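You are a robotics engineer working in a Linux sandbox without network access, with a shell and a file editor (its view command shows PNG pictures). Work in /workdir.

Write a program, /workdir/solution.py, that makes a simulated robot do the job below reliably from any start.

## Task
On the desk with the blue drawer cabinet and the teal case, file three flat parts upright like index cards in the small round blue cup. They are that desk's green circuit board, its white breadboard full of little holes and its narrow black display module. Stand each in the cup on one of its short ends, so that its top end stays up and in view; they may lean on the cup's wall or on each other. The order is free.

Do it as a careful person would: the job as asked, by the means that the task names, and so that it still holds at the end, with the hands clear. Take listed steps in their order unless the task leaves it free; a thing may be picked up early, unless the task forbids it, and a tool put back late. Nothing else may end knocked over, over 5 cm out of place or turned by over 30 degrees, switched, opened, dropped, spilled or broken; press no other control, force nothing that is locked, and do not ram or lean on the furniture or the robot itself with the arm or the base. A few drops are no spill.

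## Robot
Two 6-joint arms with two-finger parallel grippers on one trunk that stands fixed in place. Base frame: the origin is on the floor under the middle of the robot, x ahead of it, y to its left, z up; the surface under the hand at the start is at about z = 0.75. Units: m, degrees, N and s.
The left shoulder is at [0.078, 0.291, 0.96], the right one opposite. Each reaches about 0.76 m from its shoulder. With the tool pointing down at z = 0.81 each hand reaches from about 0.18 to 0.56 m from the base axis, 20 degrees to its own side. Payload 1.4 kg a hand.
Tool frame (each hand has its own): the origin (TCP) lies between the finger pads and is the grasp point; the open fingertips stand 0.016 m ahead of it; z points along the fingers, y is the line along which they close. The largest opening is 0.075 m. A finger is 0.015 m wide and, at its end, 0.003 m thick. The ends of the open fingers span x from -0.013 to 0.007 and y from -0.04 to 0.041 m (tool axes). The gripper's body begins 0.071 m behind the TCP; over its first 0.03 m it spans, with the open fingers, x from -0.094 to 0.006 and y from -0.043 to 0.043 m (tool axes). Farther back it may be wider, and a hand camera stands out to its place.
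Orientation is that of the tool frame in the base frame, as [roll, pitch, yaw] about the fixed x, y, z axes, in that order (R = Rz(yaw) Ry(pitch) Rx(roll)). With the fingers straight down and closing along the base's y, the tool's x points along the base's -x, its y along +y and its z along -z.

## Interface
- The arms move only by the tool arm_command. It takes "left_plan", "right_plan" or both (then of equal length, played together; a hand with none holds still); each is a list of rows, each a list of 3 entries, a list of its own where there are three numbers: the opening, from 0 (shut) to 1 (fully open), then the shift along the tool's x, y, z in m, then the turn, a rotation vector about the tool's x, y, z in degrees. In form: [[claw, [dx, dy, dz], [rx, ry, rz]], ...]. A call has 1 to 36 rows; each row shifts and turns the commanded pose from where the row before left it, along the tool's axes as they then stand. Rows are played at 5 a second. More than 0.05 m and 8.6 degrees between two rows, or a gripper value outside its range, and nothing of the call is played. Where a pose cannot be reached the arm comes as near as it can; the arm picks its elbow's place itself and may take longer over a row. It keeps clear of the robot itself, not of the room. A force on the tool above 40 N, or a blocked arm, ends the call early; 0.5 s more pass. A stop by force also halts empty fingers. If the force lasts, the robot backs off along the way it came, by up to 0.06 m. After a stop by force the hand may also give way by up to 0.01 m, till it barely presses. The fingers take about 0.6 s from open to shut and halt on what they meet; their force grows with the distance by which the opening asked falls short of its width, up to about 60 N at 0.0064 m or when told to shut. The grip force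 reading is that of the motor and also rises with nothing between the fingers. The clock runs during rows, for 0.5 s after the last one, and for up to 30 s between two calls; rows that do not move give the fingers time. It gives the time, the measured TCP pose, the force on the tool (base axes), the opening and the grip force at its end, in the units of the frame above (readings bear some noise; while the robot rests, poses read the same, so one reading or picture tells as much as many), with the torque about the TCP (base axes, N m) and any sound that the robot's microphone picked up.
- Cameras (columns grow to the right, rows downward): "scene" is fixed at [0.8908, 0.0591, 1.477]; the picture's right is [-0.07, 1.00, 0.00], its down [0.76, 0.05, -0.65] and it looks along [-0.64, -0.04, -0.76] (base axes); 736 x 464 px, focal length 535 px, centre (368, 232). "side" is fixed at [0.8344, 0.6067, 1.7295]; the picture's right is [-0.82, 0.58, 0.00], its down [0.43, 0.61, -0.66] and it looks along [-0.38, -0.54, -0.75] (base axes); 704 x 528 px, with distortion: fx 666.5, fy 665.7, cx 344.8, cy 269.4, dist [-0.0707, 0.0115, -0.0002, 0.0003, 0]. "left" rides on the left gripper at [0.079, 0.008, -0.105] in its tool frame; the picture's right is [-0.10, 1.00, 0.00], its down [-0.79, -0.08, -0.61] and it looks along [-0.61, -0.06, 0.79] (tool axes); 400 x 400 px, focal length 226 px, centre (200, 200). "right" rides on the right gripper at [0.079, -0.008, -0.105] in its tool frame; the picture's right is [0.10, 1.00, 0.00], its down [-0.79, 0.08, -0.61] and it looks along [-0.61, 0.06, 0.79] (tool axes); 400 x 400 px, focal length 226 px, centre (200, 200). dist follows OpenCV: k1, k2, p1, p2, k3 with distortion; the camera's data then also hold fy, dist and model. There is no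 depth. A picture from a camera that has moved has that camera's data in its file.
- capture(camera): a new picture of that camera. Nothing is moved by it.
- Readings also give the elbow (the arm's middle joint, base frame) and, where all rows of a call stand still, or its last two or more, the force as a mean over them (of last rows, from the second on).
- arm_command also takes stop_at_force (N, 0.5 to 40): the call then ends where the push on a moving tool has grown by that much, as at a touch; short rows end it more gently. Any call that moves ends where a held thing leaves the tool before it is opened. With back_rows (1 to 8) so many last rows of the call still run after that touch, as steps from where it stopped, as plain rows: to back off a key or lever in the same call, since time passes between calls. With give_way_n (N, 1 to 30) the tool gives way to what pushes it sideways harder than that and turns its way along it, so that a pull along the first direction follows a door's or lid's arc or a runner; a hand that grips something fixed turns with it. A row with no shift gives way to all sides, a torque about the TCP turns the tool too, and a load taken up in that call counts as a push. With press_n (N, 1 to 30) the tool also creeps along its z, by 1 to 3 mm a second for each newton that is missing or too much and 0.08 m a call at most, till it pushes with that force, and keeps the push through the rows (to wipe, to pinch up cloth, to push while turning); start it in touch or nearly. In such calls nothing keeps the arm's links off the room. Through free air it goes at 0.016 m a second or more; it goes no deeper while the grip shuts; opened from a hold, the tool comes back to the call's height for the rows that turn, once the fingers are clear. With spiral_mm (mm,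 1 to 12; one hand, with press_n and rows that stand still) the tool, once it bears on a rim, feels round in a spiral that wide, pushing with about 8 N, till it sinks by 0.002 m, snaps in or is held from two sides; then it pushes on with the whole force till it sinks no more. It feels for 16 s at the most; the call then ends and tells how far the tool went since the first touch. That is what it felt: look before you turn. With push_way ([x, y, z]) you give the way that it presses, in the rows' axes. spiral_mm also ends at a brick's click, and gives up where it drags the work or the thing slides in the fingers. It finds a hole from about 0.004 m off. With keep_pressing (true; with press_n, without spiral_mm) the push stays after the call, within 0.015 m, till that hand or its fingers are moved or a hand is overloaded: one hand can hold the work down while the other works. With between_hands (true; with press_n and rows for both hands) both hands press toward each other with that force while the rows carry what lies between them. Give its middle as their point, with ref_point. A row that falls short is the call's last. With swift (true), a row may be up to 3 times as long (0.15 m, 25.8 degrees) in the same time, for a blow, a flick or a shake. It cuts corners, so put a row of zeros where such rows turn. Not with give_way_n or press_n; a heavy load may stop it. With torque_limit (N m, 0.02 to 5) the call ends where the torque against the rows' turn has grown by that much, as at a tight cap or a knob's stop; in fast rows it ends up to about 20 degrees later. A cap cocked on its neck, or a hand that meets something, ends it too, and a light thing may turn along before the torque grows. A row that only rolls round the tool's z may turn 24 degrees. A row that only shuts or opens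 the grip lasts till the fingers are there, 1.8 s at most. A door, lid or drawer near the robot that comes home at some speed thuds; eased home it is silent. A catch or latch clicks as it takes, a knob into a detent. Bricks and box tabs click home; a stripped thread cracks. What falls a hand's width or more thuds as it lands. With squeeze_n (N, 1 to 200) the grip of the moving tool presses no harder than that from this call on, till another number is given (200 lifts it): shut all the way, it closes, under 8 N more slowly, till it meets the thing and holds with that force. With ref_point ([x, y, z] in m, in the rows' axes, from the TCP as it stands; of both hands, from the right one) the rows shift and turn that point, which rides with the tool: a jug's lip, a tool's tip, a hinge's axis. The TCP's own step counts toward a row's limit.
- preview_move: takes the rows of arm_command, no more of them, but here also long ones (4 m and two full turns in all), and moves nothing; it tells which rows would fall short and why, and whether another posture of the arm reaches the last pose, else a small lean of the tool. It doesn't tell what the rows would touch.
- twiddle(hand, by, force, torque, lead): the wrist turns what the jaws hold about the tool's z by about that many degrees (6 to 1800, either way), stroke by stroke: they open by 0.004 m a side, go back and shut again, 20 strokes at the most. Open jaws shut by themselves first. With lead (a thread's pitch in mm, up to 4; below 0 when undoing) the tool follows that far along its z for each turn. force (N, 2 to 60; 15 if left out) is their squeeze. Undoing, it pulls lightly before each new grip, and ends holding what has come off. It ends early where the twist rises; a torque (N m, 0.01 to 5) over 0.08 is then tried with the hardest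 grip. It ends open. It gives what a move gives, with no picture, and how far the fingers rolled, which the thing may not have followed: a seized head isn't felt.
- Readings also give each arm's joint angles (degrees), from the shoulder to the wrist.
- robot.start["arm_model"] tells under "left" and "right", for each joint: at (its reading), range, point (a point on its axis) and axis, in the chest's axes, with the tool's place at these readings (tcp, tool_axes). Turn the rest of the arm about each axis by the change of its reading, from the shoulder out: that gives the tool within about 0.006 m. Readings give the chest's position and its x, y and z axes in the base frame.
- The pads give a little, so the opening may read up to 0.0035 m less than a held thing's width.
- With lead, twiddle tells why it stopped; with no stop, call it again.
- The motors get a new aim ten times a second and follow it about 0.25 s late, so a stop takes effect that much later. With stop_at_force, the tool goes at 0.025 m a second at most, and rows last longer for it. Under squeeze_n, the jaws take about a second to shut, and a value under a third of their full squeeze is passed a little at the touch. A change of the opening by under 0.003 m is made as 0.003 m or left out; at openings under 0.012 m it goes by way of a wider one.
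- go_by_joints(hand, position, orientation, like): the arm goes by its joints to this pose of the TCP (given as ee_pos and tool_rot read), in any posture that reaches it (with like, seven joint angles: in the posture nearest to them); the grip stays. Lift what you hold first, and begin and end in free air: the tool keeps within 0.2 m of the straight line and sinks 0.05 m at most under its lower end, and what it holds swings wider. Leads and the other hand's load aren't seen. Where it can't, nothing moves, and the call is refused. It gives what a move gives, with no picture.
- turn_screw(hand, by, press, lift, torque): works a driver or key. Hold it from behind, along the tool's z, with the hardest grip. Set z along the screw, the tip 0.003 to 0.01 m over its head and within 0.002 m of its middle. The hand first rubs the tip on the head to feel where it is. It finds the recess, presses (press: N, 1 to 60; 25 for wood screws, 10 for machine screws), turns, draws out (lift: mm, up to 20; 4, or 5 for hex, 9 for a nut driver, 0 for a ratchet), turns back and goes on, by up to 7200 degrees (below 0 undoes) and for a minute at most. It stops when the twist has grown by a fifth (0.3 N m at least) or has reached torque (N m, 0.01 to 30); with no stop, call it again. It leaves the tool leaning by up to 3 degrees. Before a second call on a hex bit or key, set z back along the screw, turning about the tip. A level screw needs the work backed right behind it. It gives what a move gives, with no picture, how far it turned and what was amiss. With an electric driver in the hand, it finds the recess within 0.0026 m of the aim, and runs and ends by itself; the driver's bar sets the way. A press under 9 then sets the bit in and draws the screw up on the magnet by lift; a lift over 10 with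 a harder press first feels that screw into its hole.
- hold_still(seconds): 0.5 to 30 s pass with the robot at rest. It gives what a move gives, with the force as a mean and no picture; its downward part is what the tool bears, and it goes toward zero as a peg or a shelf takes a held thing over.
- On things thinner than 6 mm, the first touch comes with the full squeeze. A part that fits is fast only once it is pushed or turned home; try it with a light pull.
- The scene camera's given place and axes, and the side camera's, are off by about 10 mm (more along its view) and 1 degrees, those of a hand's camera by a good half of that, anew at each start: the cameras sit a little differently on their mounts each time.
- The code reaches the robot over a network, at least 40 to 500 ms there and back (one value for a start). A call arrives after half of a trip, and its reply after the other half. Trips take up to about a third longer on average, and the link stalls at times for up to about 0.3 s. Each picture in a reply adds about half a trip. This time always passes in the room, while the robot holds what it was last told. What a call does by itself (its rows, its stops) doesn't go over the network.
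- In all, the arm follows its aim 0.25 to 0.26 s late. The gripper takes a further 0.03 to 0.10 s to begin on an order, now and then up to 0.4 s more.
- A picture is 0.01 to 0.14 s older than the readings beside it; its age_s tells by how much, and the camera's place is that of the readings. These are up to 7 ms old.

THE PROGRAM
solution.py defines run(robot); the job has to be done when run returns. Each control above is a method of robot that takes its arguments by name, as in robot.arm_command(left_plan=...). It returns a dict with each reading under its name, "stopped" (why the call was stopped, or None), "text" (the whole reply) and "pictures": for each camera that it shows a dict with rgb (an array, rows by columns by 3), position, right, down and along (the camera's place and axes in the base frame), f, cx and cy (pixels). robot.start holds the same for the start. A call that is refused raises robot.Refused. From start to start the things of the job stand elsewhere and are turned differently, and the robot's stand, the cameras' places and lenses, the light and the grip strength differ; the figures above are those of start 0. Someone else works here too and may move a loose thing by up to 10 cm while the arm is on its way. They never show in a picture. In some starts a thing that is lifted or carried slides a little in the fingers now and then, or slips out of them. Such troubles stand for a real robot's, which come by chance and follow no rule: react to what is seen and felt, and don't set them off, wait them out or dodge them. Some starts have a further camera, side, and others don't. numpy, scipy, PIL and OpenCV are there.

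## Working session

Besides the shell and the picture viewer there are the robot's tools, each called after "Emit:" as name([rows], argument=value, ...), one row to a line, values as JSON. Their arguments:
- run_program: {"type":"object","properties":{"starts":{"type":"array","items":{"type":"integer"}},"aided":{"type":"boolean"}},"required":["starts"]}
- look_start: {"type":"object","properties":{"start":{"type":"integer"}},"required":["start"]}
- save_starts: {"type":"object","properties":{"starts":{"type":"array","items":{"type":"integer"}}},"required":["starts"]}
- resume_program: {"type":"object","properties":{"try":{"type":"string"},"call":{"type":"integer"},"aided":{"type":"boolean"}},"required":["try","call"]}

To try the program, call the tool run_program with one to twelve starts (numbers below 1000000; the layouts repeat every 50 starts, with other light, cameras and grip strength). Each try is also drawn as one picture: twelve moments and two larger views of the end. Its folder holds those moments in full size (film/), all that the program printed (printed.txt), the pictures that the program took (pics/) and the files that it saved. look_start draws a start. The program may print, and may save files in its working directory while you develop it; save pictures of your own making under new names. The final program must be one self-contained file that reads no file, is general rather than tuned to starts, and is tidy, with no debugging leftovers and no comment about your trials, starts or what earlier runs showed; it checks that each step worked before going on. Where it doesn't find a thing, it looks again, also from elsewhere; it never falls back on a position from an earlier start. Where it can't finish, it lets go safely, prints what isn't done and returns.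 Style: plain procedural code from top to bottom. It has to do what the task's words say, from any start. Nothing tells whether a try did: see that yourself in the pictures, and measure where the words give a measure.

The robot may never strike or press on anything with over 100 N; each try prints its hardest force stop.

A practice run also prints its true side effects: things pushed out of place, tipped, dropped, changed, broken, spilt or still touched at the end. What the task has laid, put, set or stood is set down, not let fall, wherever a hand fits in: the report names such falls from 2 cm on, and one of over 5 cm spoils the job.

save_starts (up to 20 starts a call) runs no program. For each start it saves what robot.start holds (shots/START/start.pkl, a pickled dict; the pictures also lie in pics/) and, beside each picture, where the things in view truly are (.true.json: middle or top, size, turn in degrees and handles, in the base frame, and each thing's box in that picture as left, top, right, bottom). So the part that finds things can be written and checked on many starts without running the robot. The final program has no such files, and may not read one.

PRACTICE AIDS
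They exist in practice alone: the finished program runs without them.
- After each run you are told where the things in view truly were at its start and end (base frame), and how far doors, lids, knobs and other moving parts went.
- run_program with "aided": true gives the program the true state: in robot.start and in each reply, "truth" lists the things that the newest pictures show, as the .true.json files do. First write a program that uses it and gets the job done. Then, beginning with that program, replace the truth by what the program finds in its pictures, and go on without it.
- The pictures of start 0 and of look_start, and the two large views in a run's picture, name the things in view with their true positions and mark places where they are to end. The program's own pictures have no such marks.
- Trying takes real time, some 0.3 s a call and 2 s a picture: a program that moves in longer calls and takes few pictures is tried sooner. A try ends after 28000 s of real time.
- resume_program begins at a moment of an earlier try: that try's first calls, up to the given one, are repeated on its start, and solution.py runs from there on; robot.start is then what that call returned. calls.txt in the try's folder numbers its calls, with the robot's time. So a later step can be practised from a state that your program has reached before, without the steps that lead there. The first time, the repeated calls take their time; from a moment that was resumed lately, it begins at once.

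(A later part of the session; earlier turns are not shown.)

Emit:
run_program(starts=[86,87,88,89,63,66,77,52,51,62,84,70], aided=true)

```text
start 86: the program ran to its end; ended at 279 s after 163 calls; force stops 0; side effects: none; picture: runs/017_start86/film.png
truly, at the start (base frame, m): breadboard middle [0.265, -0.072, 0.754], turned -94.0 degrees; spare cup top [0.376, 0.163, 0.754], turned -83.0 degrees; controller board middle [0.275, 0.127, 0.755], turned -57.0 degrees; display module middle [0.432, -0.021, 0.755], turned -63.0 degrees; sorting cup middle [0.376, 0.163, 0.78], turned -83.0 degrees; quadcopter propeller middle [0.525, 0.375, 1.052], turned to 0.0 degrees (shut 0.0, open 360.0); stepper motor middle [0.547, 0.195, 0.779], turned -169.0 degrees; robot wheel middle [0.556, -0.081, 0.762], turned -156.0 degrees; controller board middle [0.46, -0.334, 0.755], turned 170.0 degrees; drone motor middle [0.588, 0.09, 0.767], turned -172.0 degrees; robot wheel middle [0.65, -0.081, 0.762], turned 173.0 degrees; drone motor middle [0.643, 0.091, 0.767], turned 176.0 degrees
truly, at the end (base frame, m): breadboard middle [0.383, 0.175, 0.796], turned -121.0 degrees; spare cup top [0.377, 0.164, 0.754], turned -82.0 degrees; controller board middle [0.379, 0.164, 0.789], turned 59.0 degrees; display module middle [0.389, 0.183, 0.794], turned 59.0 degrees; quadcopter propeller middle [0.525, 0.375, 1.052], turned to 0.0 degrees (shut 0.0, open 360.0); sorting cup middle [0.377, 0.164, 0.78], turned -82.0 degrees
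truly, parts that move: quadcopter propeller turns from 0 (shut) to 360 (open) degrees: 0 at the start, 0 to 0 on the way, 0 at the end
#2 display module: things lie elsewhere than on the map
#43 t 278  d:f b:f c:f cpu 29 {'right': 0.73, 'left': 0.69}

start 87: the program ran to its end; ended at 426 s after 247 calls; force stops 0; side effects: none; picture: runs/017_start87/film.png
truly, at the start (base frame, m): breadboard middle [0.483, -0.216, 0.754], turned -103.0 degrees; spare cup top [0.56, 0.1, 0.754], turned -47.0 degrees; controller board middle [0.636, -0.099, 0.755], turned 166.0 degrees; display module middle [0.663, -0.217, 0.755], turned 22.0 degrees; controller board middle [0.66, -0.334, 0.755], turned 170.0 degrees; sorting cup middle [0.56, 0.1, 0.78], turned -47.0 degrees; screwdriver middle [0.606, -0.417, 0.761], turned 164.0 degrees; servo middle [0.598, -0.492, 0.764], turned 176.0 degrees; robot wheel middle [0.787, -0.234, 0.762], turned -156.0 degrees; wire reel middle [0.669, -0.515, 0.768], turned 166.0 degrees
truly, at the end (base frame, m): breadboard middle [0.569, 0.109, 0.796], turned -141.0 degrees; spare cup top [0.561, 0.1, 0.754], turned -48.0 degrees; controller board middle [0.562, 0.1, 0.789], turned 39.0 degrees; display module middle [0.578, 0.114, 0.794], turned -141.0 degrees
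truly, parts that move: quadcopter propeller turns from 0 (shut) to 360 (open) degrees: 0 at the start, 0 to 0 on the way, 0 at the end
#55 t 425  d:m d:f b:f c:m c:f cpu 37 {'right': 0.81, 'left': 0.63}

start 88: the program ran to its end; ended at 503 s after 298 calls; force stops 0; side effects: none; picture: runs/017_start88/film.png
truly, at the start (base frame, m): breadboard middle [0.411, -0.14, 0.754], turned 165.0 degrees; spare cup top [0.41, 0.195, 0.754], turned 128.0 degrees; controller board middle [0.29, -0.013, 0.755], turned -84.0 degrees; display module middle [0.411, 0.045, 0.755], turned 23.0 degrees; sorting cup middle [0.41, 0.195, 0.78], turned 128.0 degrees; stepper motor middle [0.517, 0.195, 0.779], turned -169.0 degrees; quadcopter propeller middle [0.525, 0.375, 1.052], turned to 0.0 degrees (shut 0.0, open 360.0); robot wheel middle [0.527, -0.081, 0.762], turned -156.0 degrees; controller board middle [0.46, -0.334, 0.755], turned 170.0 degrees; drone motor middle [0.558, 0.09, 0.767], turned -172.0 degrees; drone motor middle [0.613, 0.091, 0.767], turned 176.0 degrees; robot wheel middle [0.621, -0.081, 0.762], turned 173.0 degrees; screwdriver middle [0.406, -0.417, 0.761], turned 164.0 degrees; servo middle [0.398, -0.492, 0.764], turned 176.0 degrees; wire reel middle [0.469, -0.515, 0.768], turned 166.0 degrees; propeller middle [0.703, -0.002, 0.753], turned -175.0 degrees
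truly, at the end (base frame, m): breadboard middle [0.419, 0.205, 0.796], turned 55.0 degrees; spare cup top [0.41, 0.195, 0.754], turned 127.0 degrees; controller board middle [0.411, 0.196, 0.789], turned -125.0 degrees; display module middle [0.424, 0.213, 0.794], turned 55.0 degrees; quadcopter propeller middle [0.525, 0.375, 1.052], turned to 0.0 degrees (shut 0.0, open 360.0); sorting cup middle [0.41, 0.195, 0.78], turned 127.0 degrees
truly, parts that move: quadcopter propeller turns from 0 (shut) to 360 (open) degrees: 0 at the start, 0 to 0 on the way, 0 at the end
#2 display module: things lie elsewhere than on the map
#28 breadboard: the right arm was stopped: stopped in row 14 (right hand): the held thing left the tool; the comma
#69 t 502  d:m d:f b:f b:d b:m b:f c:f cpu 50 {'right': 0.72, 'left': 0.56}

start 89: the program ran to its end; ended at 331 s after 189 calls; force stops 0; side effects: none; picture: runs/017_start89/film.png
truly, at the start (base frame, m): breadboard middle [0.468, -0.205, 0.754], turned 53.0 degrees; spare cup top [0.489, 0.127, 0.754], turned -31.0 degrees; controller board middle [0.443, -0.055, 0.755], turned 174.0 degrees; display module middle [0.532, -0.07, 0.755], turned -50.0 degrees; sorting cup middle [0.489, 0.127, 0.78], turned -31.0 degrees; servo middle [0.398, -0.492, 0.764], turned 176.0 degrees; screwdriver middle [0.406, -0.417, 0.761], turned 164.0 degrees; wire reel middle [0.469, -0.515, 0.768], turned 166.0 degrees; controller board middle [0.46, -0.334, 0.755], turned 170.0 degrees; quadcopter propeller middle [0.525, 0.375, 1.052], turned to 0.0 degrees (shut 0.0, open 360.0); ball bearing middle [0.469, -0.749, 0.826], turned -126.0 degrees; ball bearing middle [0.451, -0.78, 0.826], turned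 -118.0 degrees; relay middle [0.485, -0.713, 0.767], turned -130.0 degrees; relay middle [0.466, -0.747, 0.767], turned -128.0 degrees; corner parts cabinet drawer middle [0.528, -0.785, 0.896], slid to 0.0 (shut 0.0, open 0.16); corner parts cabinet drawer middle [0.528, -0.785, 0.833], slid to 0.0 (shut 0.0, open 0.16)
truly, at the end (base frame, m): breadboard middle [0.499, 0.134, 0.795], turned 45.0 degrees; spare cup top [0.49, 0.127, 0.754], turned -31.0 degrees; controller board middle [0.489, 0.128, 0.789], turned 45.0 degrees; display module middle [0.505, 0.142, 0.794], turned -135.0 degrees; quadcopter propeller middle [0.525, 0.375, 1.052], turned to 0.0 degrees (shut 0.0, open 360.0)
truly, parts that move: quadcopter propeller turns from 0 (shut) to 360 (open) degrees: 0 at the start, 0 to 0 on the way, 0 at the end; corner parts cabinet drawer slides from 0 (shut) to 160 (open) mm: 0 at the start, 0 to 0 on the way, 0 at the end
#17 breadboard: it is no longer where it was
#47 t 331  d:f b:m b:f c:m c:f cpu 28 {'right': 0.79, 'left': 0.61}

start 63: the program ran to its end; ended at 399 s after 188 calls; force stops 0; side effects: none; picture: runs/017_start63/film.png
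truly, at the start (base frame, m): breadboard middle [0.269, -0.116, 0.754], turned 104.0 degrees; spare cup top [0.344, 0.163, 0.754], turned 40.0 degrees; controller board middle [0.283, -0.001, 0.755], turned 172.0 degrees; display module middle [0.385, -0.164, 0.755], turned 147.0 degrees; sorting cup middle [0.344, 0.163, 0.78], turned 40.0 degrees; stepper motor middle [0.578, 0.156, 0.779], turned -169.0 degrees; drone motor middle [0.618, 0.052, 0.767], turned -172.0 degrees; controller board middle [0.46, -0.334, 0.755], turned 170.0 degrees; quadcopter propeller middle [0.525, 0.375, 1.052], turned to 0.0 degrees (shut 0.0, open 360.0); robot wheel middle [0.587, -0.119, 0.762], turned -156.0 degrees; drone motor middle [0.673, 0.053, 0.767], turned 176.0 degrees; screwdriver middle [0.406, -0.417, 0.761], turned 164.0 degrees; robot wheel middle [0.681, -0.119, 0.762], turned 173.0 degrees
truly, at the end (base frame, m): breadboard middle [0.349, 0.176, 0.796], turned -120.0 degrees; spare cup top [0.344, 0.163, 0.754], turned 40.0 degrees; controller board middle [0.346, 0.165, 0.789], turned 60.0 degrees; display module middle [0.355, 0.184, 0.794], turned -120.0 degrees; quadcopter propeller middle [0.525, 0.375, 1.052], turned to 0.0 degrees (shut 0.0, open 360.0); sorting cup middle [0.344, 0.163, 0.78], turned 40.0 degrees
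truly, parts that move: quadcopter propeller turns from 0 (shut) to 360 (open) degrees: 0 at the start, 0 to 0 on the way, 0 at the end
#2 display module: things lie elsewhere than on the map
#32 circuit board: things lie elsewhere than on the map
#36 circuit board: it is no longer where it was
#52 t 398  d:f b:f c:f c:f c:f cpu 40 {'right': 0.7, 'left': 0.72}

start 66: the program ran to its end; ended at 370 s after 206 calls; force stops 0; side effects: none; picture: runs/017_start66/film.png
truly, at the start (base frame, m): breadboard middle [0.369, -0.214, 0.754], turned 49.0 degrees; spare cup top [0.493, 0.048, 0.754], turned 115.0 degrees; controller board middle [0.373, -0.031, 0.755], turned -148.0 degrees; display module middle [0.513, -0.158, 0.755], turned -108.0 degrees; controller board middle [0.41, -0.334, 0.755], turned 170.0 degrees; sorting cup middle [0.493, 0.048, 0.78], turned 115.0 degrees; screwdriver middle [0.356, -0.417, 0.761], turned 164.0 degrees; servo middle [0.348, -0.492, 0.764], turned 176.0 degrees; wire reel middle [0.419, -0.515, 0.768], turned 166.0 degrees; robot wheel middle [0.6, -0.081, 0.762], turned -156.0 degrees; stepper motor middle [0.59, 0.195, 0.779], turned -169.0 degrees; quadcopter propeller middle [0.475, 0.375, 1.052], turned to 0.0 degrees (shut 0.0, open 360.0); drone motor middle [0.631, 0.09, 0.767], turned -172.0 degrees; robot wheel middle [0.694, -0.081, 0.762], turned 173.0 degrees
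truly, at the end (base frame, m): breadboard middle [0.502, 0.057, 0.796], turned 40.0 degrees; spare cup top [0.493, 0.048, 0.754], turned 115.0 degrees; controller board middle [0.491, 0.05, 0.789], turned -137.0 degrees; display module middle [0.51, 0.062, 0.794], turned 39.0 degrees; quadcopter propeller middle [0.475, 0.375, 1.052], turned to 0.0 degrees (shut 0.0, open 360.0); controller board middle [0.41, -0.334, 0.755], turned 170.0 degrees
truly, parts that move: quadcopter propeller turns from 0 (shut) to 360 (open) degrees: 0 at the start, 0 to 0 on the way, 0 at the end
#8 display module: the fingers didn't come down beside it
#54 t 370  d:f d:f b:f c:m c:f cpu 34 {'right': 0.72, 'left': 0.71}

start 77: the program ran to its end; ended at 418 s after 244 calls; force stops 0; side effects: none; picture: runs/017_start77/film.png
truly, at the start (base frame, m): breadboard middle [0.298, -0.169, 0.754], turned -99.0 degrees; spare cup top [0.307, 0.155, 0.754], turned 117.0 degrees; controller board middle [0.341, -0.006, 0.755], turned -119.0 degrees; display module middle [0.436, -0.066, 0.755], turned -41.0 degrees; sorting cup middle [0.307, 0.155, 0.78], turned 117.0 degrees; quadcopter propeller middle [0.525, 0.375, 1.052], turned to 0.0 degrees (shut 0.0, open 360.0); controller board middle [0.46, -0.334, 0.755], turned 170.0 degrees; robot wheel middle [0.587, -0.14, 0.762], turned -156.0 degrees; stepper motor middle [0.578, 0.136, 0.779], turned -169.0 degrees; screwdriver middle [0.406, -0.417, 0.761], turned 164.0 degrees; drone motor middle [0.618, 0.031, 0.767], turned -172.0 degrees; servo middle [0.398, -0.492, 0.764], turned 176.0 degrees; robot wheel middle [0.681, -0.14, 0.762], turned 173.0 degrees
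truly, at the end (base frame, m): breadboard middle [0.312, 0.168, 0.796], turned -114.0 degrees; spare cup top [0.307, 0.155, 0.754], turned 117.0 degrees; controller board middle [0.307, 0.158, 0.789], turned 66.0 degrees; display module middle [0.316, 0.176, 0.794], turned -114.0 degrees; quadcopter propeller middle [0.525, 0.375, 1.052], turned to 0.0 degrees (shut 0.0, open 360.0); sorting cup middle [0.307, 0.155, 0.78], turned 117.0 degrees
truly, parts that move: quadcopter propeller turns from 0 (shut) to 360 (open) degrees: 0 at the start, 0 to 0 on the way, 0 at the end
#5 display module: it is no longer where it was
#58 t 418  d:f d:d d:f b:f c:m c:f cpu 36 {'right': 0.73, 'left': 0.57}

start 52: the program ran to its end; ended at 408 s after 237 calls; force stops 0; side effects: none; picture: runs/017_start52/film.png
truly, at the start (base frame, m): breadboard middle [0.355, -0.082, 0.754], turned -20.0 degrees; spare cup top [0.407, 0.176, 0.754], turned 30.0 degrees; controller board middle [0.341, 0.048, 0.755], turned 30.0 degrees; display module middle [0.483, -0.149, 0.755], turned 19.0 degrees; sorting cup middle [0.407, 0.176, 0.78], turned 30.0 degrees; controller board middle [0.46, -0.334, 0.755], turned 170.0 degrees; stepper motor middle [0.61, 0.195, 0.779], turned -169.0 degrees; quadcopter propeller middle [0.525, 0.375, 1.052], turned to 0.0 degrees (shut 0.0, open 360.0); drone motor middle [0.651, 0.09, 0.767], turned -172.0 degrees; screwdriver middle [0.406, -0.417, 0.761], turned 164.0 degrees; robot wheel middle [0.619, -0.081, 0.762], turned -156.0 degrees; servo middle [0.398, -0.492, 0.764], turned 176.0 degrees; drone motor middle [0.706, 0.091, 0.767], turned 176.0 degrees
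truly, at the end (base frame, m): breadboard middle [0.414, 0.187, 0.796], turned 52.0 degrees; spare cup top [0.407, 0.176, 0.754], turned 30.0 degrees; controller board middle [0.408, 0.177, 0.789], turned -128.0 degrees; display module middle [0.42, 0.194, 0.794], turned -128.0 degrees; quadcopter propeller middle [0.525, 0.375, 1.052], turned to 0.0 degrees (shut 0.0, open 360.0); sorting cup middle [0.407, 0.176, 0.78], turned 30.0 degrees
truly, parts that move: quadcopter propeller turns from 0 (shut) to 360 (open) degrees: 0 at the start, 0 to 0 on the way, 0 at the end
#2 display module: things lie elsewhere than on the map
#13 display module: it is no longer where it was
#55 t 408  d:m d:f d:f b:f c:m c:f cpu 37 {'right': 0.81, 'left': 0.41}

start 51: the program ran to its end; ended at 791 s after 450 calls; force stops 0; side effects: none; picture: runs/017_start51/film.png
truly, at the start (base frame, m): breadboard middle [0.625, -0.246, 0.754], turned 155.0 degrees; spare cup top [0.486, 0.1, 0.754], turned 172.0 degrees; controller board middle [0.536, -0.144, 0.755], turned -162.0 degrees; display module middle [0.721, 0.083, 0.755], turned 38.0 degrees; sorting cup middle [0.486, 0.1, 0.78], turned 172.0 degrees; quadcopter propeller middle [0.318, 0.424, 1.052], turned to 0.0 degrees (shut 0.0, open 360.0); stepper motor middle [0.591, 0.226, 0.779], turned -124.0 degrees; drone motor middle [0.693, 0.181, 0.767], turned -127.0 degrees; black office chair seat middle [0.319, -0.86, 0.638], turned to 0.0 degrees (shut 0.0, open 360.0)
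truly, at the end (base frame, m): breadboard middle [0.495, 0.11, 0.796], turned 44.0 degrees; spare cup top [0.487, 0.1, 0.754], turned 172.0 degrees; controller board middle [0.489, 0.101, 0.789], turned 44.0 degrees; display module middle [0.503, 0.116, 0.794], turned -136.0 degrees; quadcopter propeller middle [0.318, 0.424, 1.052], turned to 0.0 degrees (shut 0.0, open 360.0); quadcopter propeller middle [0.028, 0.559, 1.052], turned to 0.0 degrees (shut 0.0, open 360.0); quadcopter middle [0.24, 0.636, 0.898], turned -115.0 degrees
truly, parts that move: quadcopter propeller turns from 0 (shut) to 360 (open) degrees: 0 at the start, 0 to 0 on the way, 0 at the end; black office chair seat turns from 0 (shut) to 360 (open) degrees: 0 at the start, 0 to 0 on the way, 0 at the end; quadcopter propeller turns from 0 (shut) to 360 (open) degrees: 0 at the start, 0 to 0 on the way, 0 at the end; quadcopter propeller turns from 0 (shut) to 360 (open) degrees: 0 at the start, 0 to 0 on the way, 0 at the end
#2 display module: things lie elsewhere than on the map
#28 display module: the right arm was stopped: stopped in row 4 (right hand): the held thing left the tool; the co
#46 breadboard: things lie elsewhere than on the map
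#55 breadboard: things lie elsewhere than on the map
#63 breadboard: the right arm was stopped: stopped in row 4 (right hand): the held thing left the tool; the comman
#105 t 790  d:dL d:dL d:d d:m d:f d:f b:m b:m b:f b:f b:d b:f c:m c:f cpu 80 {'right': 0.7, 'left': 0.74}

start 62: the program ran to its end; ended at 598 s after 315 calls; force stops 0; side effects: none; picture: runs/017_start62/film.png
truly, at the start (base frame, m): breadboard middle [0.525, -0.189, 0.754], turned 167.0 degrees; spare cup top [0.672, 0.127, 0.754], turned -17.0 degrees; controller board middle [0.624, 0.025, 0.755], turned -162.0 degrees; display module middle [0.637, -0.112, 0.755], turned -101.0 degrees; servo middle [0.448, -0.542, 0.764], turned 176.0 degrees; screwdriver middle [0.456, -0.467, 0.761], turned 164.0 degrees; wire reel middle [0.519, -0.565, 0.768], turned 166.0 degrees; controller board middle [0.51, -0.384, 0.755], turned 170.0 degrees; servo middle [0.53, -0.767, 0.899], turned -121.0 degrees; quadcopter propeller middle [0.575, 0.325, 1.052], turned to 0.0 degrees (shut 0.0, open 360.0); ball bearing middle [0.537, -0.766, 0.826], turned -128.0 degrees; ball bearing middle [0.519, -0.799, 0.826], turned -126.0 degrees; relay middle [0.535, -0.763, 0.767], turned -130.0 degrees; relay middle [0.516, -0.797, 0.767], turned -128.0 degrees; corner parts cabinet drawer middle [0.578, -0.835, 0.896], slid to 0.0 (shut 0.0, open 0.16); corner parts cabinet drawer middle [0.578, -0.835, 0.833], slid to 0.0 (shut 0.0, open 0.16)
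truly, at the end (base frame, m): breadboard middle [0.684, 0.133, 0.796], turned 22.0 degrees; spare cup top [0.673, 0.127, 0.754], turned -17.0 degrees; controller board middle [0.673, 0.127, 0.789], turned 23.0 degrees; display module middle [0.693, 0.133, 0.794], turned 22.0 degrees; quadcopter propeller middle [0.575, 0.325, 1.052], turned to 0.0 degrees (shut 0.0, open 360.0)
truly, parts that move: quadcopter propeller turns from 0 (shut) to 360 (open) degrees: 0 at the start, 0 to 0 on the way, 0 at the end; corner parts cabinet drawer slides from 0 (shut) to 160 (open) mm: 0 at the start, 0 to 0 on the way, 0 at the end; quadcopter propeller turns from 0 (shut) to 360 (open) degrees: 0 at the start, 0 to 0 on the way, 0 at the end; quadcopter propeller turns from 0 (shut) to 360 (open) degrees: 0 at the start, 0 to 0 on the way, 0 at the end
#2 display module: things lie elsewhere than on the map
#70 t 598  d:d d:m d:fL b:m b:fL c:m c:fL cpu 47 {'right': 0.74, 'left': 0.66}

start 84: the program ran to its end; ended at 606 s after 320 calls; force stops 0; side effects: none; picture: runs/017_start84/film.png
truly, at the start (base frame, m): breadboard middle [0.691, -0.192, 0.754], turned 146.0 degrees; spare cup top [0.694, -0.004, 0.754], turned -44.0 degrees; controller board middle [0.535, 0.082, 0.755], turned -127.0 degrees; display module middle [0.657, -0.099, 0.755], turned -169.0 degrees; controller board middle [0.51, -0.384, 0.755], turned 170.0 degrees; screwdriver middle [0.456, -0.467, 0.761], turned 164.0 degrees; quadcopter propeller middle [0.575, 0.325, 1.052], turned to 0.0 degrees (shut 0.0, open 360.0); servo middle [0.448, -0.542, 0.764], turned 176.0 degrees; sorting cup middle [0.694, -0.004, 0.78], turned -44.0 degrees
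truly, at the end (base frame, m): breadboard middle [0.705, 0.001, 0.796], turned -156.0 degrees; spare cup top [0.694, -0.004, 0.754], turned -44.0 degrees; controller board middle [0.694, -0.005, 0.789], turned -155.0 degrees; display module middle [0.714, 0.003, 0.794], turned -156.0 degrees; quadcopter propeller middle [0.575, 0.325, 1.052], turned to 0.0 degrees (shut 0.0, open 360.0)
truly, parts that move: quadcopter propeller turns from 0 (shut) to 360 (open) degrees: 0 at the start, 0 to 0 on the way, 0 at the end
#5 display module: it is no longer where it was
#71 t 605  d:m d:m d:f b:d b:m b:f c:m c:f cpu 48 {'right': 0.77, 'left': 0.69}

start 70: the program ran to its end; ended at 1011 s after 433 calls; force stops 0; side effects: none; picture: runs/017_start70/film.png
truly, at the start (base frame, m): breadboard middle [0.554, -0.203, 0.754], turned 146.0 degrees; spare cup top [0.646, -0.009, 0.754], turned -8.0 degrees; controller board middle [0.468, 0.044, 0.755], turned 33.0 degrees; display module middle [0.734, -0.025, 0.755], turned -76.0 degrees; servo middle [0.448, -0.542, 0.764], turned 176.0 degrees; screwdriver middle [0.456, -0.467, 0.761], turned 164.0 degrees; wire reel middle [0.519, -0.565, 0.768], turned 166.0 degrees; controller board middle [0.51, -0.384, 0.755], turned 170.0 degrees; quadcopter propeller middle [0.575, 0.325, 1.052], turned to 0.0 degrees (shut 0.0, open 360.0); servo middle [0.53, -0.767, 0.899], turned -121.0 degrees; ball bearing middle [0.537, -0.766, 0.826], turned -128.0 degrees
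truly, at the end (base frame, m): breadboard middle [0.665, 0.002, 0.796], turned 28.0 degrees; spare cup top [0.654, -0.002, 0.754], turned -9.0 degrees; controller board middle [0.655, -0.004, 0.789], turned -152.0 degrees; display module middle [0.673, 0.008, 0.794], turned 28.0 degrees; quadcopter propeller middle [0.575, 0.325, 1.052], turned to 0.0 degrees (shut 0.0, open 360.0)
truly, parts that move: quadcopter propeller turns from 0 (shut) to 360 (open) degrees: 0 at the start, 0 to 0 on the way, 0 at the end
#14 display module: it is no longer where it was
#22 display module: it is out of reach
#75 circuit board: it is no longer where it was
#93 t 1010  d:dL d:d CUP d:d d:d d:d d:d d:d d:f CUP d:f b:m b:f c:m c:m c:f cpu 83 {'right': 0.73, 'left': 0.61}
```

```bash
cd /workdir; ls; cat build.sh; wc -l src/*.py; cat src/a_head.py
```

```text
build.sh
core.py
crops.py
dev.py
e1.py
e2.py
e3.py
e4.py
e5.py
e6.py
e7.py
e8.py
ed.py
ev1.py
ev2.py
ev3.py
incup.pkl
kin0.py
ld.py
lib0.py
mont.py
o1.txt
o2.txt
obs.pkl
p1.py
p2.py
p3.py
p4.py
p5.py
p6.py
pics
ref_left.npy
ref_right.npy
runs
sh.py
shots
solution.py
src
src_014
start0
summ.py
t1.py
t10.py
t11.py
t12.py
t2.py
t3.py
t4.py
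t5.py
t6.py
t7.py
t8.py
t9.py
v
vis.py
x1.py
x2.py
#!/bin/bash
# build.sh [dev]
cd /workdir; cat src/[a-f]_*.py > core.py; cp core.py solution_build.py
if [ "$1" = dev ]; then cat core.py dev.py > solution.py; elif [ "$1" = final ]; then cp core.py solution.py; fi; rm solution_build.py
   82 src/a_head.py
  338 src/b_vision.py
  211 src/c_arm.py
  246 src/d_plan.py
  442 src/e_job.py
 1319 total
"""File the display module, the breadboard and the green circuit board upright in the blue cup.

A part is pinched across its width near one end, turned upright and lowered into the cup, the
first one at the far wall and each further one in front of the last. A part that lies where that
grip is out of reach is first moved to a better spot. The fixed cameras give rough places; the
hand camera guides every grip and every insertion.

Poses are 4 x 4 matrices. A part's frame lies in the middle of its back, x along its length and z
out of its face. The cup's frame lies in the middle of its base.
"""
import cv2
import numpy as np
from scipy.ndimage import gaussian_filter1d
from scipy.spatial.transform import Rotation

DESK = 0.75
UP = np.array([0.0, 0.0, 1.0])


# ---------------------------------------------------------------- geometry

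def turn(axis, degrees):
    c, s = np.cos(np.radians(degrees)), np.sin(np.radians(degrees))
    return np.array({"x": [[1, 0, 0], [0, c, -s], [0, s, c]],
                     "y": [[c, 0, s], [0, 1, 0], [-s, 0, c]],
                     "z": [[c, -s, 0], [s, c, 0], [0, 0, 1]]}[axis])


def pose_of(position=(0, 0, 0), rotation=np.eye(3)):
    pose = np.eye(4)
    pose[:3, :3], pose[:3, 3] = rotation, position
    return pose


def on_desk(position, yaw=0.0):
    return pose_of([position[0], position[1], DESK], turn("z", yaw))


def raised(pose, height):
    return pose_of(height * UP) @ pose


def inverse(pose):
    return np.linalg.inv(pose)


def carry(pose, points):
    return np.asarray(points) @ pose[:3, :3].T + pose[:3, 3]


def turn_between(a, b):
    """The rotation vector (degrees, in a's axes) that turns pose a into pose b."""
    return Rotation.from_matrix(a[:3, :3].T @ b[:3, :3]).as_rotvec(degrees=True)


def distance(a, b):
    return float(np.linalg.norm(a[:3, 3] - b[:3, 3]))


def angle(a, b):
    return float(np.linalg.norm(turn_between(a, b)))


def heading_of(vector):
    return float(np.degrees(np.arctan2(vector[1], vector[0])))


def pointing(heading, tilt):
    """Tool rotation with the camera's side toward heading; tilt > 0 points the fingers that way."""
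    return turn("z", heading) @ turn("y", -tilt) @ turn("x", 180)


def rectangle(length, width, z, y=0.0):
    x, w = length / 2, width / 2
    return np.array([[x, y + w, z], [-x, y + w, z], [-x, y - w, z], [x, y - w, z]])


def circle(radius, z, n=48):
    a = np.linspace(0, 2 * np.pi, n, endpoint=False)
    return np.column_stack([radius * np.cos(a), radius * np.sin(a), np.full(n, z)])
```

```bash
cd /workdir; cat src/b_vision.py
```

```text
# ---------------------------------------------------------------- what the things look like

BRIGHT = np.array([1.0, 1.0, 1.0]) / 3
GREEN = np.array([-0.9, 0.6, -0.2])
BLUE = np.array([-0.5, -0.5, 1.0])
CREAM = np.array([1.5, 0.33, -0.85])

# "outlines" are convex point sets, each with the colour that is stronger inside than outside. "face" is the height of
# what shows from above, "inset" how far from its end a part is pinched, "plain" the texture that its face always has.
HOLE_FIELDS = [rectangle(0.0768, width, 0.009, y) for width, y in
               [(0.005, -0.0219), (0.013, -0.0086), (0.013, 0.0086), (0.005, 0.0219)]]
DISPLAY_BODY = np.vstack([rectangle(0.080, 0.036, 0.0008), rectangle(0.0715, 0.026, 0.010)])
SHAPES = {
    "display module": dict(
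        size=(0.080, 0.036, 0.010), face=0.006, inset=0.007, plain=0.06, colour=BRIGHT,
        blur=0.0006, contrast=0.6, border=0.008, wash=0.02, yaw_step=10,
        outlines=[(DISPLAY_BODY, -BRIGHT), (rectangle(0.065, 0.016, 0.010), BRIGHT)]),
    "breadboard": dict(
        size=(0.083, 0.0545, 0.009), face=0.009, inset=0.007, plain=0.011, colour=BRIGHT,
        blur=0.0012, contrast=0.1, border=0.0, wash=0.006, yaw_step=4,
        outlines=[(rectangle(0.083, 0.0545, 0.009), BRIGHT)] + [(field, -BRIGHT) for field in HOLE_FIELDS]),
    "circuit board": dict(
        size=(0.070, 0.045, 0.010), face=0.002, inset=0.004, plain=0.06, colour=GREEN,
        blur=0.0006, contrast=0.12, border=0.010, yaw_step=10,
        outlines=[(rectangle(0.0686, 0.045, 0.0012), GREEN)]),
}
PARTS = tuple(SHAPES)
FACE_DOWN = ", face down"
SHAPES["display module" + FACE_DOWN] = dict(
    SHAPES["display module"], face=0.009, contrast=1.0, wash=0.04, faintest=0.2,
    outlines=[([0, 0, 0.010] - DISPLAY_BODY, -BRIGHT)])
SHAPES["breadboard" + FACE_DOWN] = dict(
    SHAPES["breadboard"], colour=CREAM, blur=0.0008, contrast=0.05, border=0.006, wash=0.01, yaw_step=6,
    outlines=[(rectangle(0.083, 0.0545, 0.009), CREAM)])
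SHAPES["circuit board" + FACE_DOWN] = dict(
    SHAPES["circuit board"], face=0.009, outlines=[(rectangle(0.0686, 0.045, 0.009), GREEN)])
BREADBOARD_HOLES = dict(SHAPES["breadboard"], border=0.006, wash=0.03, spacing=0.0027,
                        outlines=[(field, -BRIGHT) for field in HOLE_FIELDS])
CUP_RADIUS, CUP_BORE, CUP_HEIGHT, CUP_FLOOR = 0.040, 0.0357, 0.060, 0.004
CUP = dict(blur=0.0006, faintest=0.08, least_seen=0.18,
           outlines=[(np.vstack([circle(CUP_RADIUS, CUP_HEIGHT), circle(0.036, 0.0)]), BLUE)])

# A finger's outline as its hand camera sees it (tool frame, y counted outward from the pad).
FINGER = np.array([[-37.7, 0, -25.7], [-16.4, 0, -0.9], [-4.0, 0, 13.1], [6.8, 0, 13.6],
                   [6.1, 2.8, 11.5], [6.7, 6.8, -13.8], [7.9, 27.5, -66.3]]) / 1000
FULL_OPENING = 0.075


def finger_lines(opening):
    finger = FINGER + [0, opening / 2, 0]
    return finger, finger[::-1] * [1, -1, 1]


def box_corners(name):
    length, width, thickness = SHAPES[name]["size"]
    return np.vstack([rectangle(length, width, 0.0), rectangle(length, width, thickness)])


# ---------------------------------------------------------------- pictures

def make_view(picture):
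    axes = np.column_stack([picture["right"], picture["down"], picture["along"]])
    return dict(rgb=picture["rgb"].astype(np.float32), hidden=np.zeros(picture["rgb"].shape[:2], np.uint8),
                camera=pose_of(picture["position"], Rotation.from_matrix(axes).as_matrix()),
                focal=np.array([picture["f"], picture.get("fy", picture["f"])]),
                centre=np.array([picture["cx"], picture["cy"]]) - 0.5, dist=picture.get("dist"))


def seen_from(view, frame):
    """The same view for points that are given in this frame."""
    return dict(view, camera=inverse(frame) @ view["camera"])


def project(view, points):
    """Pixel places of points; far outside the picture for points behind the camera."""
    local = carry(inverse(view["camera"]), points)
    xy = np.where(local[..., 2:] > 0.01, local[..., :2] / np.maximum(local[..., 2:], 0.01), 9.0)
    if view["dist"] is not None:
        r2 = np.minimum((xy ** 2).sum(-1, keepdims=True), 1.0)
        xy = xy * (1 + view["dist"][0] * r2 + view["dist"][1] * r2 ** 2)
    return xy * view["focal"] + view["centre"]


def sample(image, px):
    return cv2.remap(image, px.astype(np.float32), None, cv2.INTER_LINEAR, borderMode=cv2.BORDER_REPLICATE)


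def visible(view, px):
    height, width = view["hidden"].shape
    columns, rows = np.clip(px[..., 0], 0, width - 1).astype(int), np.clip(px[..., 1], 0, height - 1).astype(int)
    return (px > 1).all(-1) & (px < [width - 2, height - 2]).all(-1) & (view["hidden"][rows, columns] == 0)


def hiding(view, polygon):
    """The same view with the inside of this pixel polygon left out of account."""
    hidden = view["hidden"].copy()
    corners = [np.clip(polygon, -2000, 2000).round().astype(np.int32)]
    cv2.fillPoly(hidden, corners, 1)
    cv2.polylines(hidden, corners, True, 1, 5)
    return dict(view, hidden=hidden)


def hiding_solid(view, points):
    return hiding(view, cv2.convexHull(project(view, points).astype(np.float32))[:, 0])


def purity(rgb, channel):
    """By what share this colour channel outdoes the other two."""
    return (rgb[..., channel] - np.delete(rgb, channel, -1).max(-1)) / (rgb[..., channel] + 10)


def appearance(view, name, pose):
    """The view and the shape by which to know a thing at about this pose.

    Close up, the breadboard is known by its holes alone, which neither shadows nor a white ground can hide."""
    scale = view["focal"][0] / distance(view["camera"], pose)
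    if name != "breadboard" or scale < 1150:
        return view, CUP if name == "cup" else SHAPES[name]
    grey = cv2.GaussianBlur(view["rgb"].mean(2), (0, 0), 0.6) + 8
    filled = cv2.morphologyEx(grey, cv2.MORPH_CLOSE, np.ones((1 + 2 * int(0.0011 * scale + 0.5),) * 2))
    return dict(view, rgb=np.dstack([400 * np.maximum(grey / filled, 0.7) - 200] * 3)), BREADBOARD_HOLES


def outline_points(view, shape, pose):
    """Points along the shape's outlines as this view sees them: place, direction and inner colour."""
    lines = list(shape.get("lines", []))
    for corners, colour in shape.get("outlines", []):
        ring = cv2.convexHull(project(view, carry(pose, corners)).astype(np.float32), returnPoints=False)[:, 0]
        lines.append((corners[np.append(ring, ring[0])], colour))
    points, directions, colours = [], [], []
    for corners, colour in lines:
        for a, b in zip(corners, corners[1:]):
            length = np.linalg.norm(b - a)
            count = int(round(length / shape.get("spacing", 0.004)))
            for i in range(count):
                points.append(a + (b - a) * (i + 0.5) / count)
                directions.append((b - a) / length)
                colours.append(colour)
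    return np.reshape(points, (-1, 3)), np.reshape(directions, (-1, 3)), np.reshape(colours, (-1, 3))


def outward_normals(along):
    normal = np.column_stack([-along[:, 1], along[:, 0]])
    return normal / (np.linalg.norm(normal, axis=1, keepdims=True) + 1e-9)


def find_edges(view, points, directions, colours, blur, reach):
    """Look across each outline point for its colour step. Gives pixel, normal, contrast and visibility."""
    px = project(view, points)
    along = project(view, points + 0.001 * directions) - px
    normal = outward_normals(along)
    scale = view["focal"][0] / np.linalg.norm(points.mean(0) - view["camera"][:3, 3])
    sigma, reach = max(0.8, blur * scale), max(1.5, reach * scale)
    steps = np.arange(-np.ceil(2 * reach + 6 * sigma), np.ceil(2 * reach + 6 * sigma) + 1) / 2
    strip = np.mean([sample(view["rgb"], (px + k * along)[:, None] + steps[None, :, None] * normal[:, None])
                     for k in (-1.7, -0.85, 0, 0.85, 1.7)], axis=0)
    rise = gaussian_filter1d((strip * colours[:, None]).sum(-1), 2 * sigma, axis=1, order=1) * 5 * sigma
    rise /= gaussian_filter1d(strip.mean(-1), 8 * sigma, axis=1) + 15
    peak = (rise >= np.roll(rise, 1, 1)) & (rise > np.roll(rise, -1, 1)) & (np.abs(steps) <= reach)
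    best = np.clip(np.argmax(np.where(peak, rise * (1 - 0.5 * (steps / reach) ** 2), -9), 1), 1, len(steps) - 2)
    i = np.arange(len(px))
    before, top, after = rise[i, best - 1], rise[i, best], rise[i, best + 1]
    shift = steps[best] + np.clip(0.25 * (after - before) / np.maximum(2 * top - before - after, 1e-6), -0.25, 0.25)
    seen = visible(view, px + 2 * sigma * normal) & visible(view, px - 2 * sigma * normal)
    return px + shift[:, None] * normal, normal, np.where(peak[i, best] & seen, np.maximum(top, 0), 0), seen


def fit_pose(view, shape, guess, spread, start=None, reaches=(0.006, 0.004, 0.002, 0.001, 0.001)):
    """Fit a shape's pose to the picture's edges.

    spread tells how far the guess may be off along (m) and about (degrees) its own axes.
    Gives the pose and the share of the outline that the picture bears out."""
    view = seen_from(view, guess)
    weight = 1 / (np.array(spread, float) * [1, 1, 1, *[np.pi / 180] * 3]) ** 2
    pose = np.eye(4) if start is None else inverse(guess) @ start
    for reach in reaches:
        points, directions, colours = outline_points(view, shape, pose)
        if len(points) < 8 or distance(pose, view["camera"]) < 0.03:
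            return guess, 0.0
        edge, normal, contrast, seen = find_edges(view, carry(pose, points), directions @ pose[:3, :3].T, colours,
                                                  shape["blur"], reach)
        if (contrast > 0).sum() < 8:
            return guess, 0.0
        trust = np.minimum(contrast / np.median(contrast[contrast > 0]), 1) ** 2
        reach_px = reach * view["focal"][0] / distance(pose, view["camera"])
        for slack in np.linspace(max(0.5, 0.7 * reach_px), max(0.5, 0.15 * reach_px), 4):
            placed = carry(pose, points)
            px = project(view, placed)
            miss = ((edge - px) * normal).sum(1)
            motions = list(np.eye(3)) + [np.cross(axis, placed - pose[:3, 3]) for axis in np.eye(3)]
            slopes = np.array([((project(view, placed + 1e-4 * m) - px) * normal).sum(1) for m in motions]) / 1e-4
            weighted = slopes * trust / (1 + (miss / slack) ** 2) ** 2 / slack ** 2
            off = np.concatenate([pose[:3, 3], Rotation.from_matrix(pose[:3, :3]).as_rotvec()])
            step = np.linalg.solve(weighted @ slopes.T + np.diag(weight), weighted @ miss - weight * off)
            pose = pose_of(pose[:3, 3] + step[:3], Rotation.from_rotvec(step[3:]).as_matrix() @ pose[:3, :3])
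    borne_out = (np.abs(miss) < 1.0) & (contrast > shape.get("faintest", 0.02)) & (trust > 0.1)
    return guess @ pose, float(borne_out.sum() / max(seen.sum(), shape.get("least_seen", 0.4) * len(seen)))


def fit_fingers(view, opening):
    """Where the fingers are, in a view given in the tool frame, and how clearly they show."""
    shape = dict(blur=0.0005, spacing=0.0035, lines=[(line, -BRIGHT) for line in finger_lines(opening)])
    points, directions, _ = outline_points(view, shape, np.eye(4))
    shade = np.log(cv2.GaussianBlur(view["rgb"].mean(2), (0, 0), 1.5) + 10)
    slope = np.dstack([cv2.Sobel(shade, -1, 1, 0), cv2.Sobel(shade, -1, 0, 1)]) / 8
    normal = outward_normals(project(view, points + 0.001 * directions) - project(view, points))
    across, deep = np.arange(-0.014, 0.015, 0.0015), np.arange(-0.024, 0.025, 0.0025)
    shifts = np.stack(np.meshgrid(across, across, deep), -1).reshape(-1, 3) @ view["camera"][:3, :3].T
    scores = np.tanh(-(sample(slope, project(view, points + shifts[:, None])) * normal).sum(-1) / 0.08).mean(1)
    pose, support = fit_pose(view, shape, np.eye(4), (0.007, 0.007, 0.007, 0.4, 0.4, 0.4),
                             start=pose_of(shifts[np.argmax(scores)]), reaches=(0.002, 0.0015, 0.001))
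    return pose, support * float(scores.max())


# ---------------------------------------------------------------- finding things on the desk

WORK_AREA = ((0.52, -0.05), (0.36, 0.42))  # middle and half sizes
MAP_CELL = 0.002
SURE, LIKELY = 0.38, 0.22  # certainties of a sighting


def desk_grid(area, cell, height=0.0):
    xs, ys = [np.arange(middle - half, middle + half, cell) for middle, half in zip(*area)]
    return np.stack(np.broadcast_arrays(xs[:, None], ys[None, :], DESK + height), -1)


def peaks(score, grid, count):
    """Grid indices of the best scores that lie apart from each other."""
    score, found = score.copy(), []
    for _ in range(count):
        found.append(np.unravel_index(np.argmax(score), score.shape))
        score[np.linalg.norm(grid - grid[found[-1]], axis=-1) < 0.025] = -9
    return found


def cup_candidates(view, area, count=3):
    """Places where a blue patch of the cup's size and shape has something else all around it."""
    blue = np.clip((purity(cv2.GaussianBlur(view["rgb"], (0, 0), 1.0), 2) - 0.2) / 0.2, 0, 1)
    grid = desk_grid(area, 0.004)
    away = (grid - view["camera"][:3, 3]) * [1, 1, 0]
    away /= np.linalg.norm(away, axis=-1, keepdims=True) + 1e-9
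    aside = np.cross(UP, away)
    score = np.zeros(grid.shape[:2])
    for x, y, _ in circle(1.0, 0.0, 12):
        for z in [0.0] * int(x < 0.1) + [CUP_HEIGHT] * int(x > -0.1):
            inner, outer = [project(view, grid + r * (x * away + y * aside) + z * UP) for r in (0.03, 0.048)]
            score += (sample(blue, inner) - sample(blue, outer)) * visible(view, inner) * visible(view, outer) / 14
    return [(float(score[i]), on_desk(grid[i])) for i in peaks(score, grid, count)]


def pattern(shape, yaw, cell):
    """What a part looks like from above at this yaw, and the window in which that holds."""
    half = np.array(shape["size"][:2]) / 2 + shape["border"]
    reach = int(np.hypot(*half) / cell) + 1
    steps = np.arange(-reach, reach + 1) * cell
    xy = np.stack(np.meshgrid(steps, steps, indexing="ij"), -1) @ turn("z", yaw)[:2, :2]
    image = np.zeros(xy.shape[:2], np.float32)
    for corners, colour in shape["outlines"]:
        depth = np.minimum(xy - corners[:, :2].min(0), corners[:, :2].max(0) - xy).min(-1)
        image += np.clip(depth / (1.5 * cell) + 0.5, 0, 1) * np.sign(colour @ shape["colour"])
    window = (np.abs(xy) < half - 0.0005).all(-1).astype(np.float32)
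    image = (image - (image * window).sum() / window.sum()) * window
    return image / np.sqrt((image ** 2).sum() * window.sum()), window / window.sum()


def desk_picture(view, grid, blur):
    """The picture laid out on the grid, as logarithms balanced to a grey desk, and where it shows."""
    px = project(view, grid)
    seen = visible(view, px)
    scale = view["focal"][0] / np.linalg.norm(grid.mean((0, 1)) - view["camera"][:3, 3])
    colours = np.log(sample(cv2.GaussianBlur(view["rgb"], (0, 0), max(0.6, blur * scale)), px) + 15)
    whiteness = colours.min(-1) * seen
    palest = whiteness >= np.percentile(whiteness, 100 - 30 * seen.mean())
    return colours - np.median(colours[palest], axis=0), seen


def part_candidates(view, shape, area, count=6, cell=0.0015):
    """The poses on the desk that look most like this part, each with its likeness."""
    grid = desk_grid(area, cell, shape["face"])
    colours, seen = desk_picture(view, grid, shape["blur"])
    if shape["colour"] is GREEN:
        image = np.maximum(colours[..., 1] - np.maximum(colours[..., 0], colours[..., 2]), 0)
    else:
        shade, wash = colours.mean(-1) * seen, shape["wash"] / cell
        image = shade - cv2.GaussianBlur(shade, (0, 0), wash) / (cv2.GaussianBlur(np.float32(seen), (0, 0), wash) + 1e-6)
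    image = np.tanh(image / shape["contrast"]) * seen
    best, best_yaw = np.zeros_like(image), np.zeros_like(image)
    for yaw in range(0, 180, shape["yaw_step"]):
        kernel, window = pattern(shape, yaw, cell)
        spread = cv2.filter2D(image ** 2, -1, window) - cv2.filter2D(image, -1, window) ** 2
        likeness = cv2.filter2D(image, -1, kernel) / np.sqrt(np.maximum(spread, 0) + 0.04)
        best_yaw[likeness > best] = yaw
        best = np.maximum(best, likeness)
    return [(float(best[i]), on_desk(grid[i], best_yaw[i])) for i in peaks(best * seen, grid, count)]


def sightings(view, name, area, plane=np.eye(4), lifts=(0.0, 0.015, -0.015)):
    """Where a thing may be in this view, as (certainty, pose), the surest first.

    plane moves the desk to where this camera finds it; lifts are further heights to try."""
    view, shape = appearance(view, name, plane @ on_desk(area[0]))
    found = []
    for lift in lifts:
        frame = plane @ pose_of(lift * UP)
        level = seen_from(view, frame)
        for likeness, guess in cup_candidates(level, area) if name == "cup" else part_candidates(level, shape, area):
            if likeness > 0.25:
                pose, support = fit_pose(view, shape, frame @ guess, (0.02, 0.02, 0.015, 4, 4, 10))
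                found.append((likeness * support, pose))
        if any(certainty > SURE for certainty, _ in found):
            break
    return sorted(found, key=lambda sighting: -sighting[0])


def shows_back(view, name, pose):
    """Whether the part at this pose is too plain for its face to be up."""
    shape = SHAPES[name]
    grid = desk_grid(((0, 0), np.array(shape["size"][:2]) / 2 - 0.004), 0.0005, shape["face"] - DESK)
    shade = np.log(sample(view["rgb"].mean(2), project(view, carry(pose, grid))) + 15)
    return (cv2.GaussianBlur(shade, (0, 0), 2) - cv2.GaussianBlur(shade, (0, 0), 7)).std() < shape["plain"]


def clutter_map(view):
    """Likely height of what lies on each map cell; whatever isn't plain desk counts as clutter."""
    colours, seen = desk_picture(view, desk_grid(WORK_AREA, MAP_CELL), 0.0005)
    slope = np.hypot(cv2.Sobel(colours, -1, 1, 0), cv2.Sobel(colours, -1, 0, 1)).max(-1) / 8
    odd = (slope > 0.07) | (np.ptp(colours, axis=-1) > 0.45) | (colours.mean(-1) < -1.5)
    odd = cv2.morphologyEx(np.uint8(odd & seen), cv2.MORPH_CLOSE, np.ones((5, 5)))
    _, regions = cv2.connectedComponents(np.uint8(seen & (odd == 0)), connectivity=4)
    desk = regions == 1 + np.argmax(np.bincount(regions.ravel(), minlength=2)[1:])
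    within = np.zeros_like(odd)
    if desk.any():
        cv2.fillPoly(within, [cv2.convexHull(cv2.findNonZero(np.uint8(desk)))], 1)
    solid = cv2.morphologyEx(np.uint8(seen & ~desk) & within, cv2.MORPH_OPEN, np.ones((6, 6)))
    kinds = [solid > 0, ~seen | (within == 0), ~desk | (slope > 0.04)]
    return np.select(kinds, [0.03, 0.008, 0.0015], 0.0).astype(np.float32)
```

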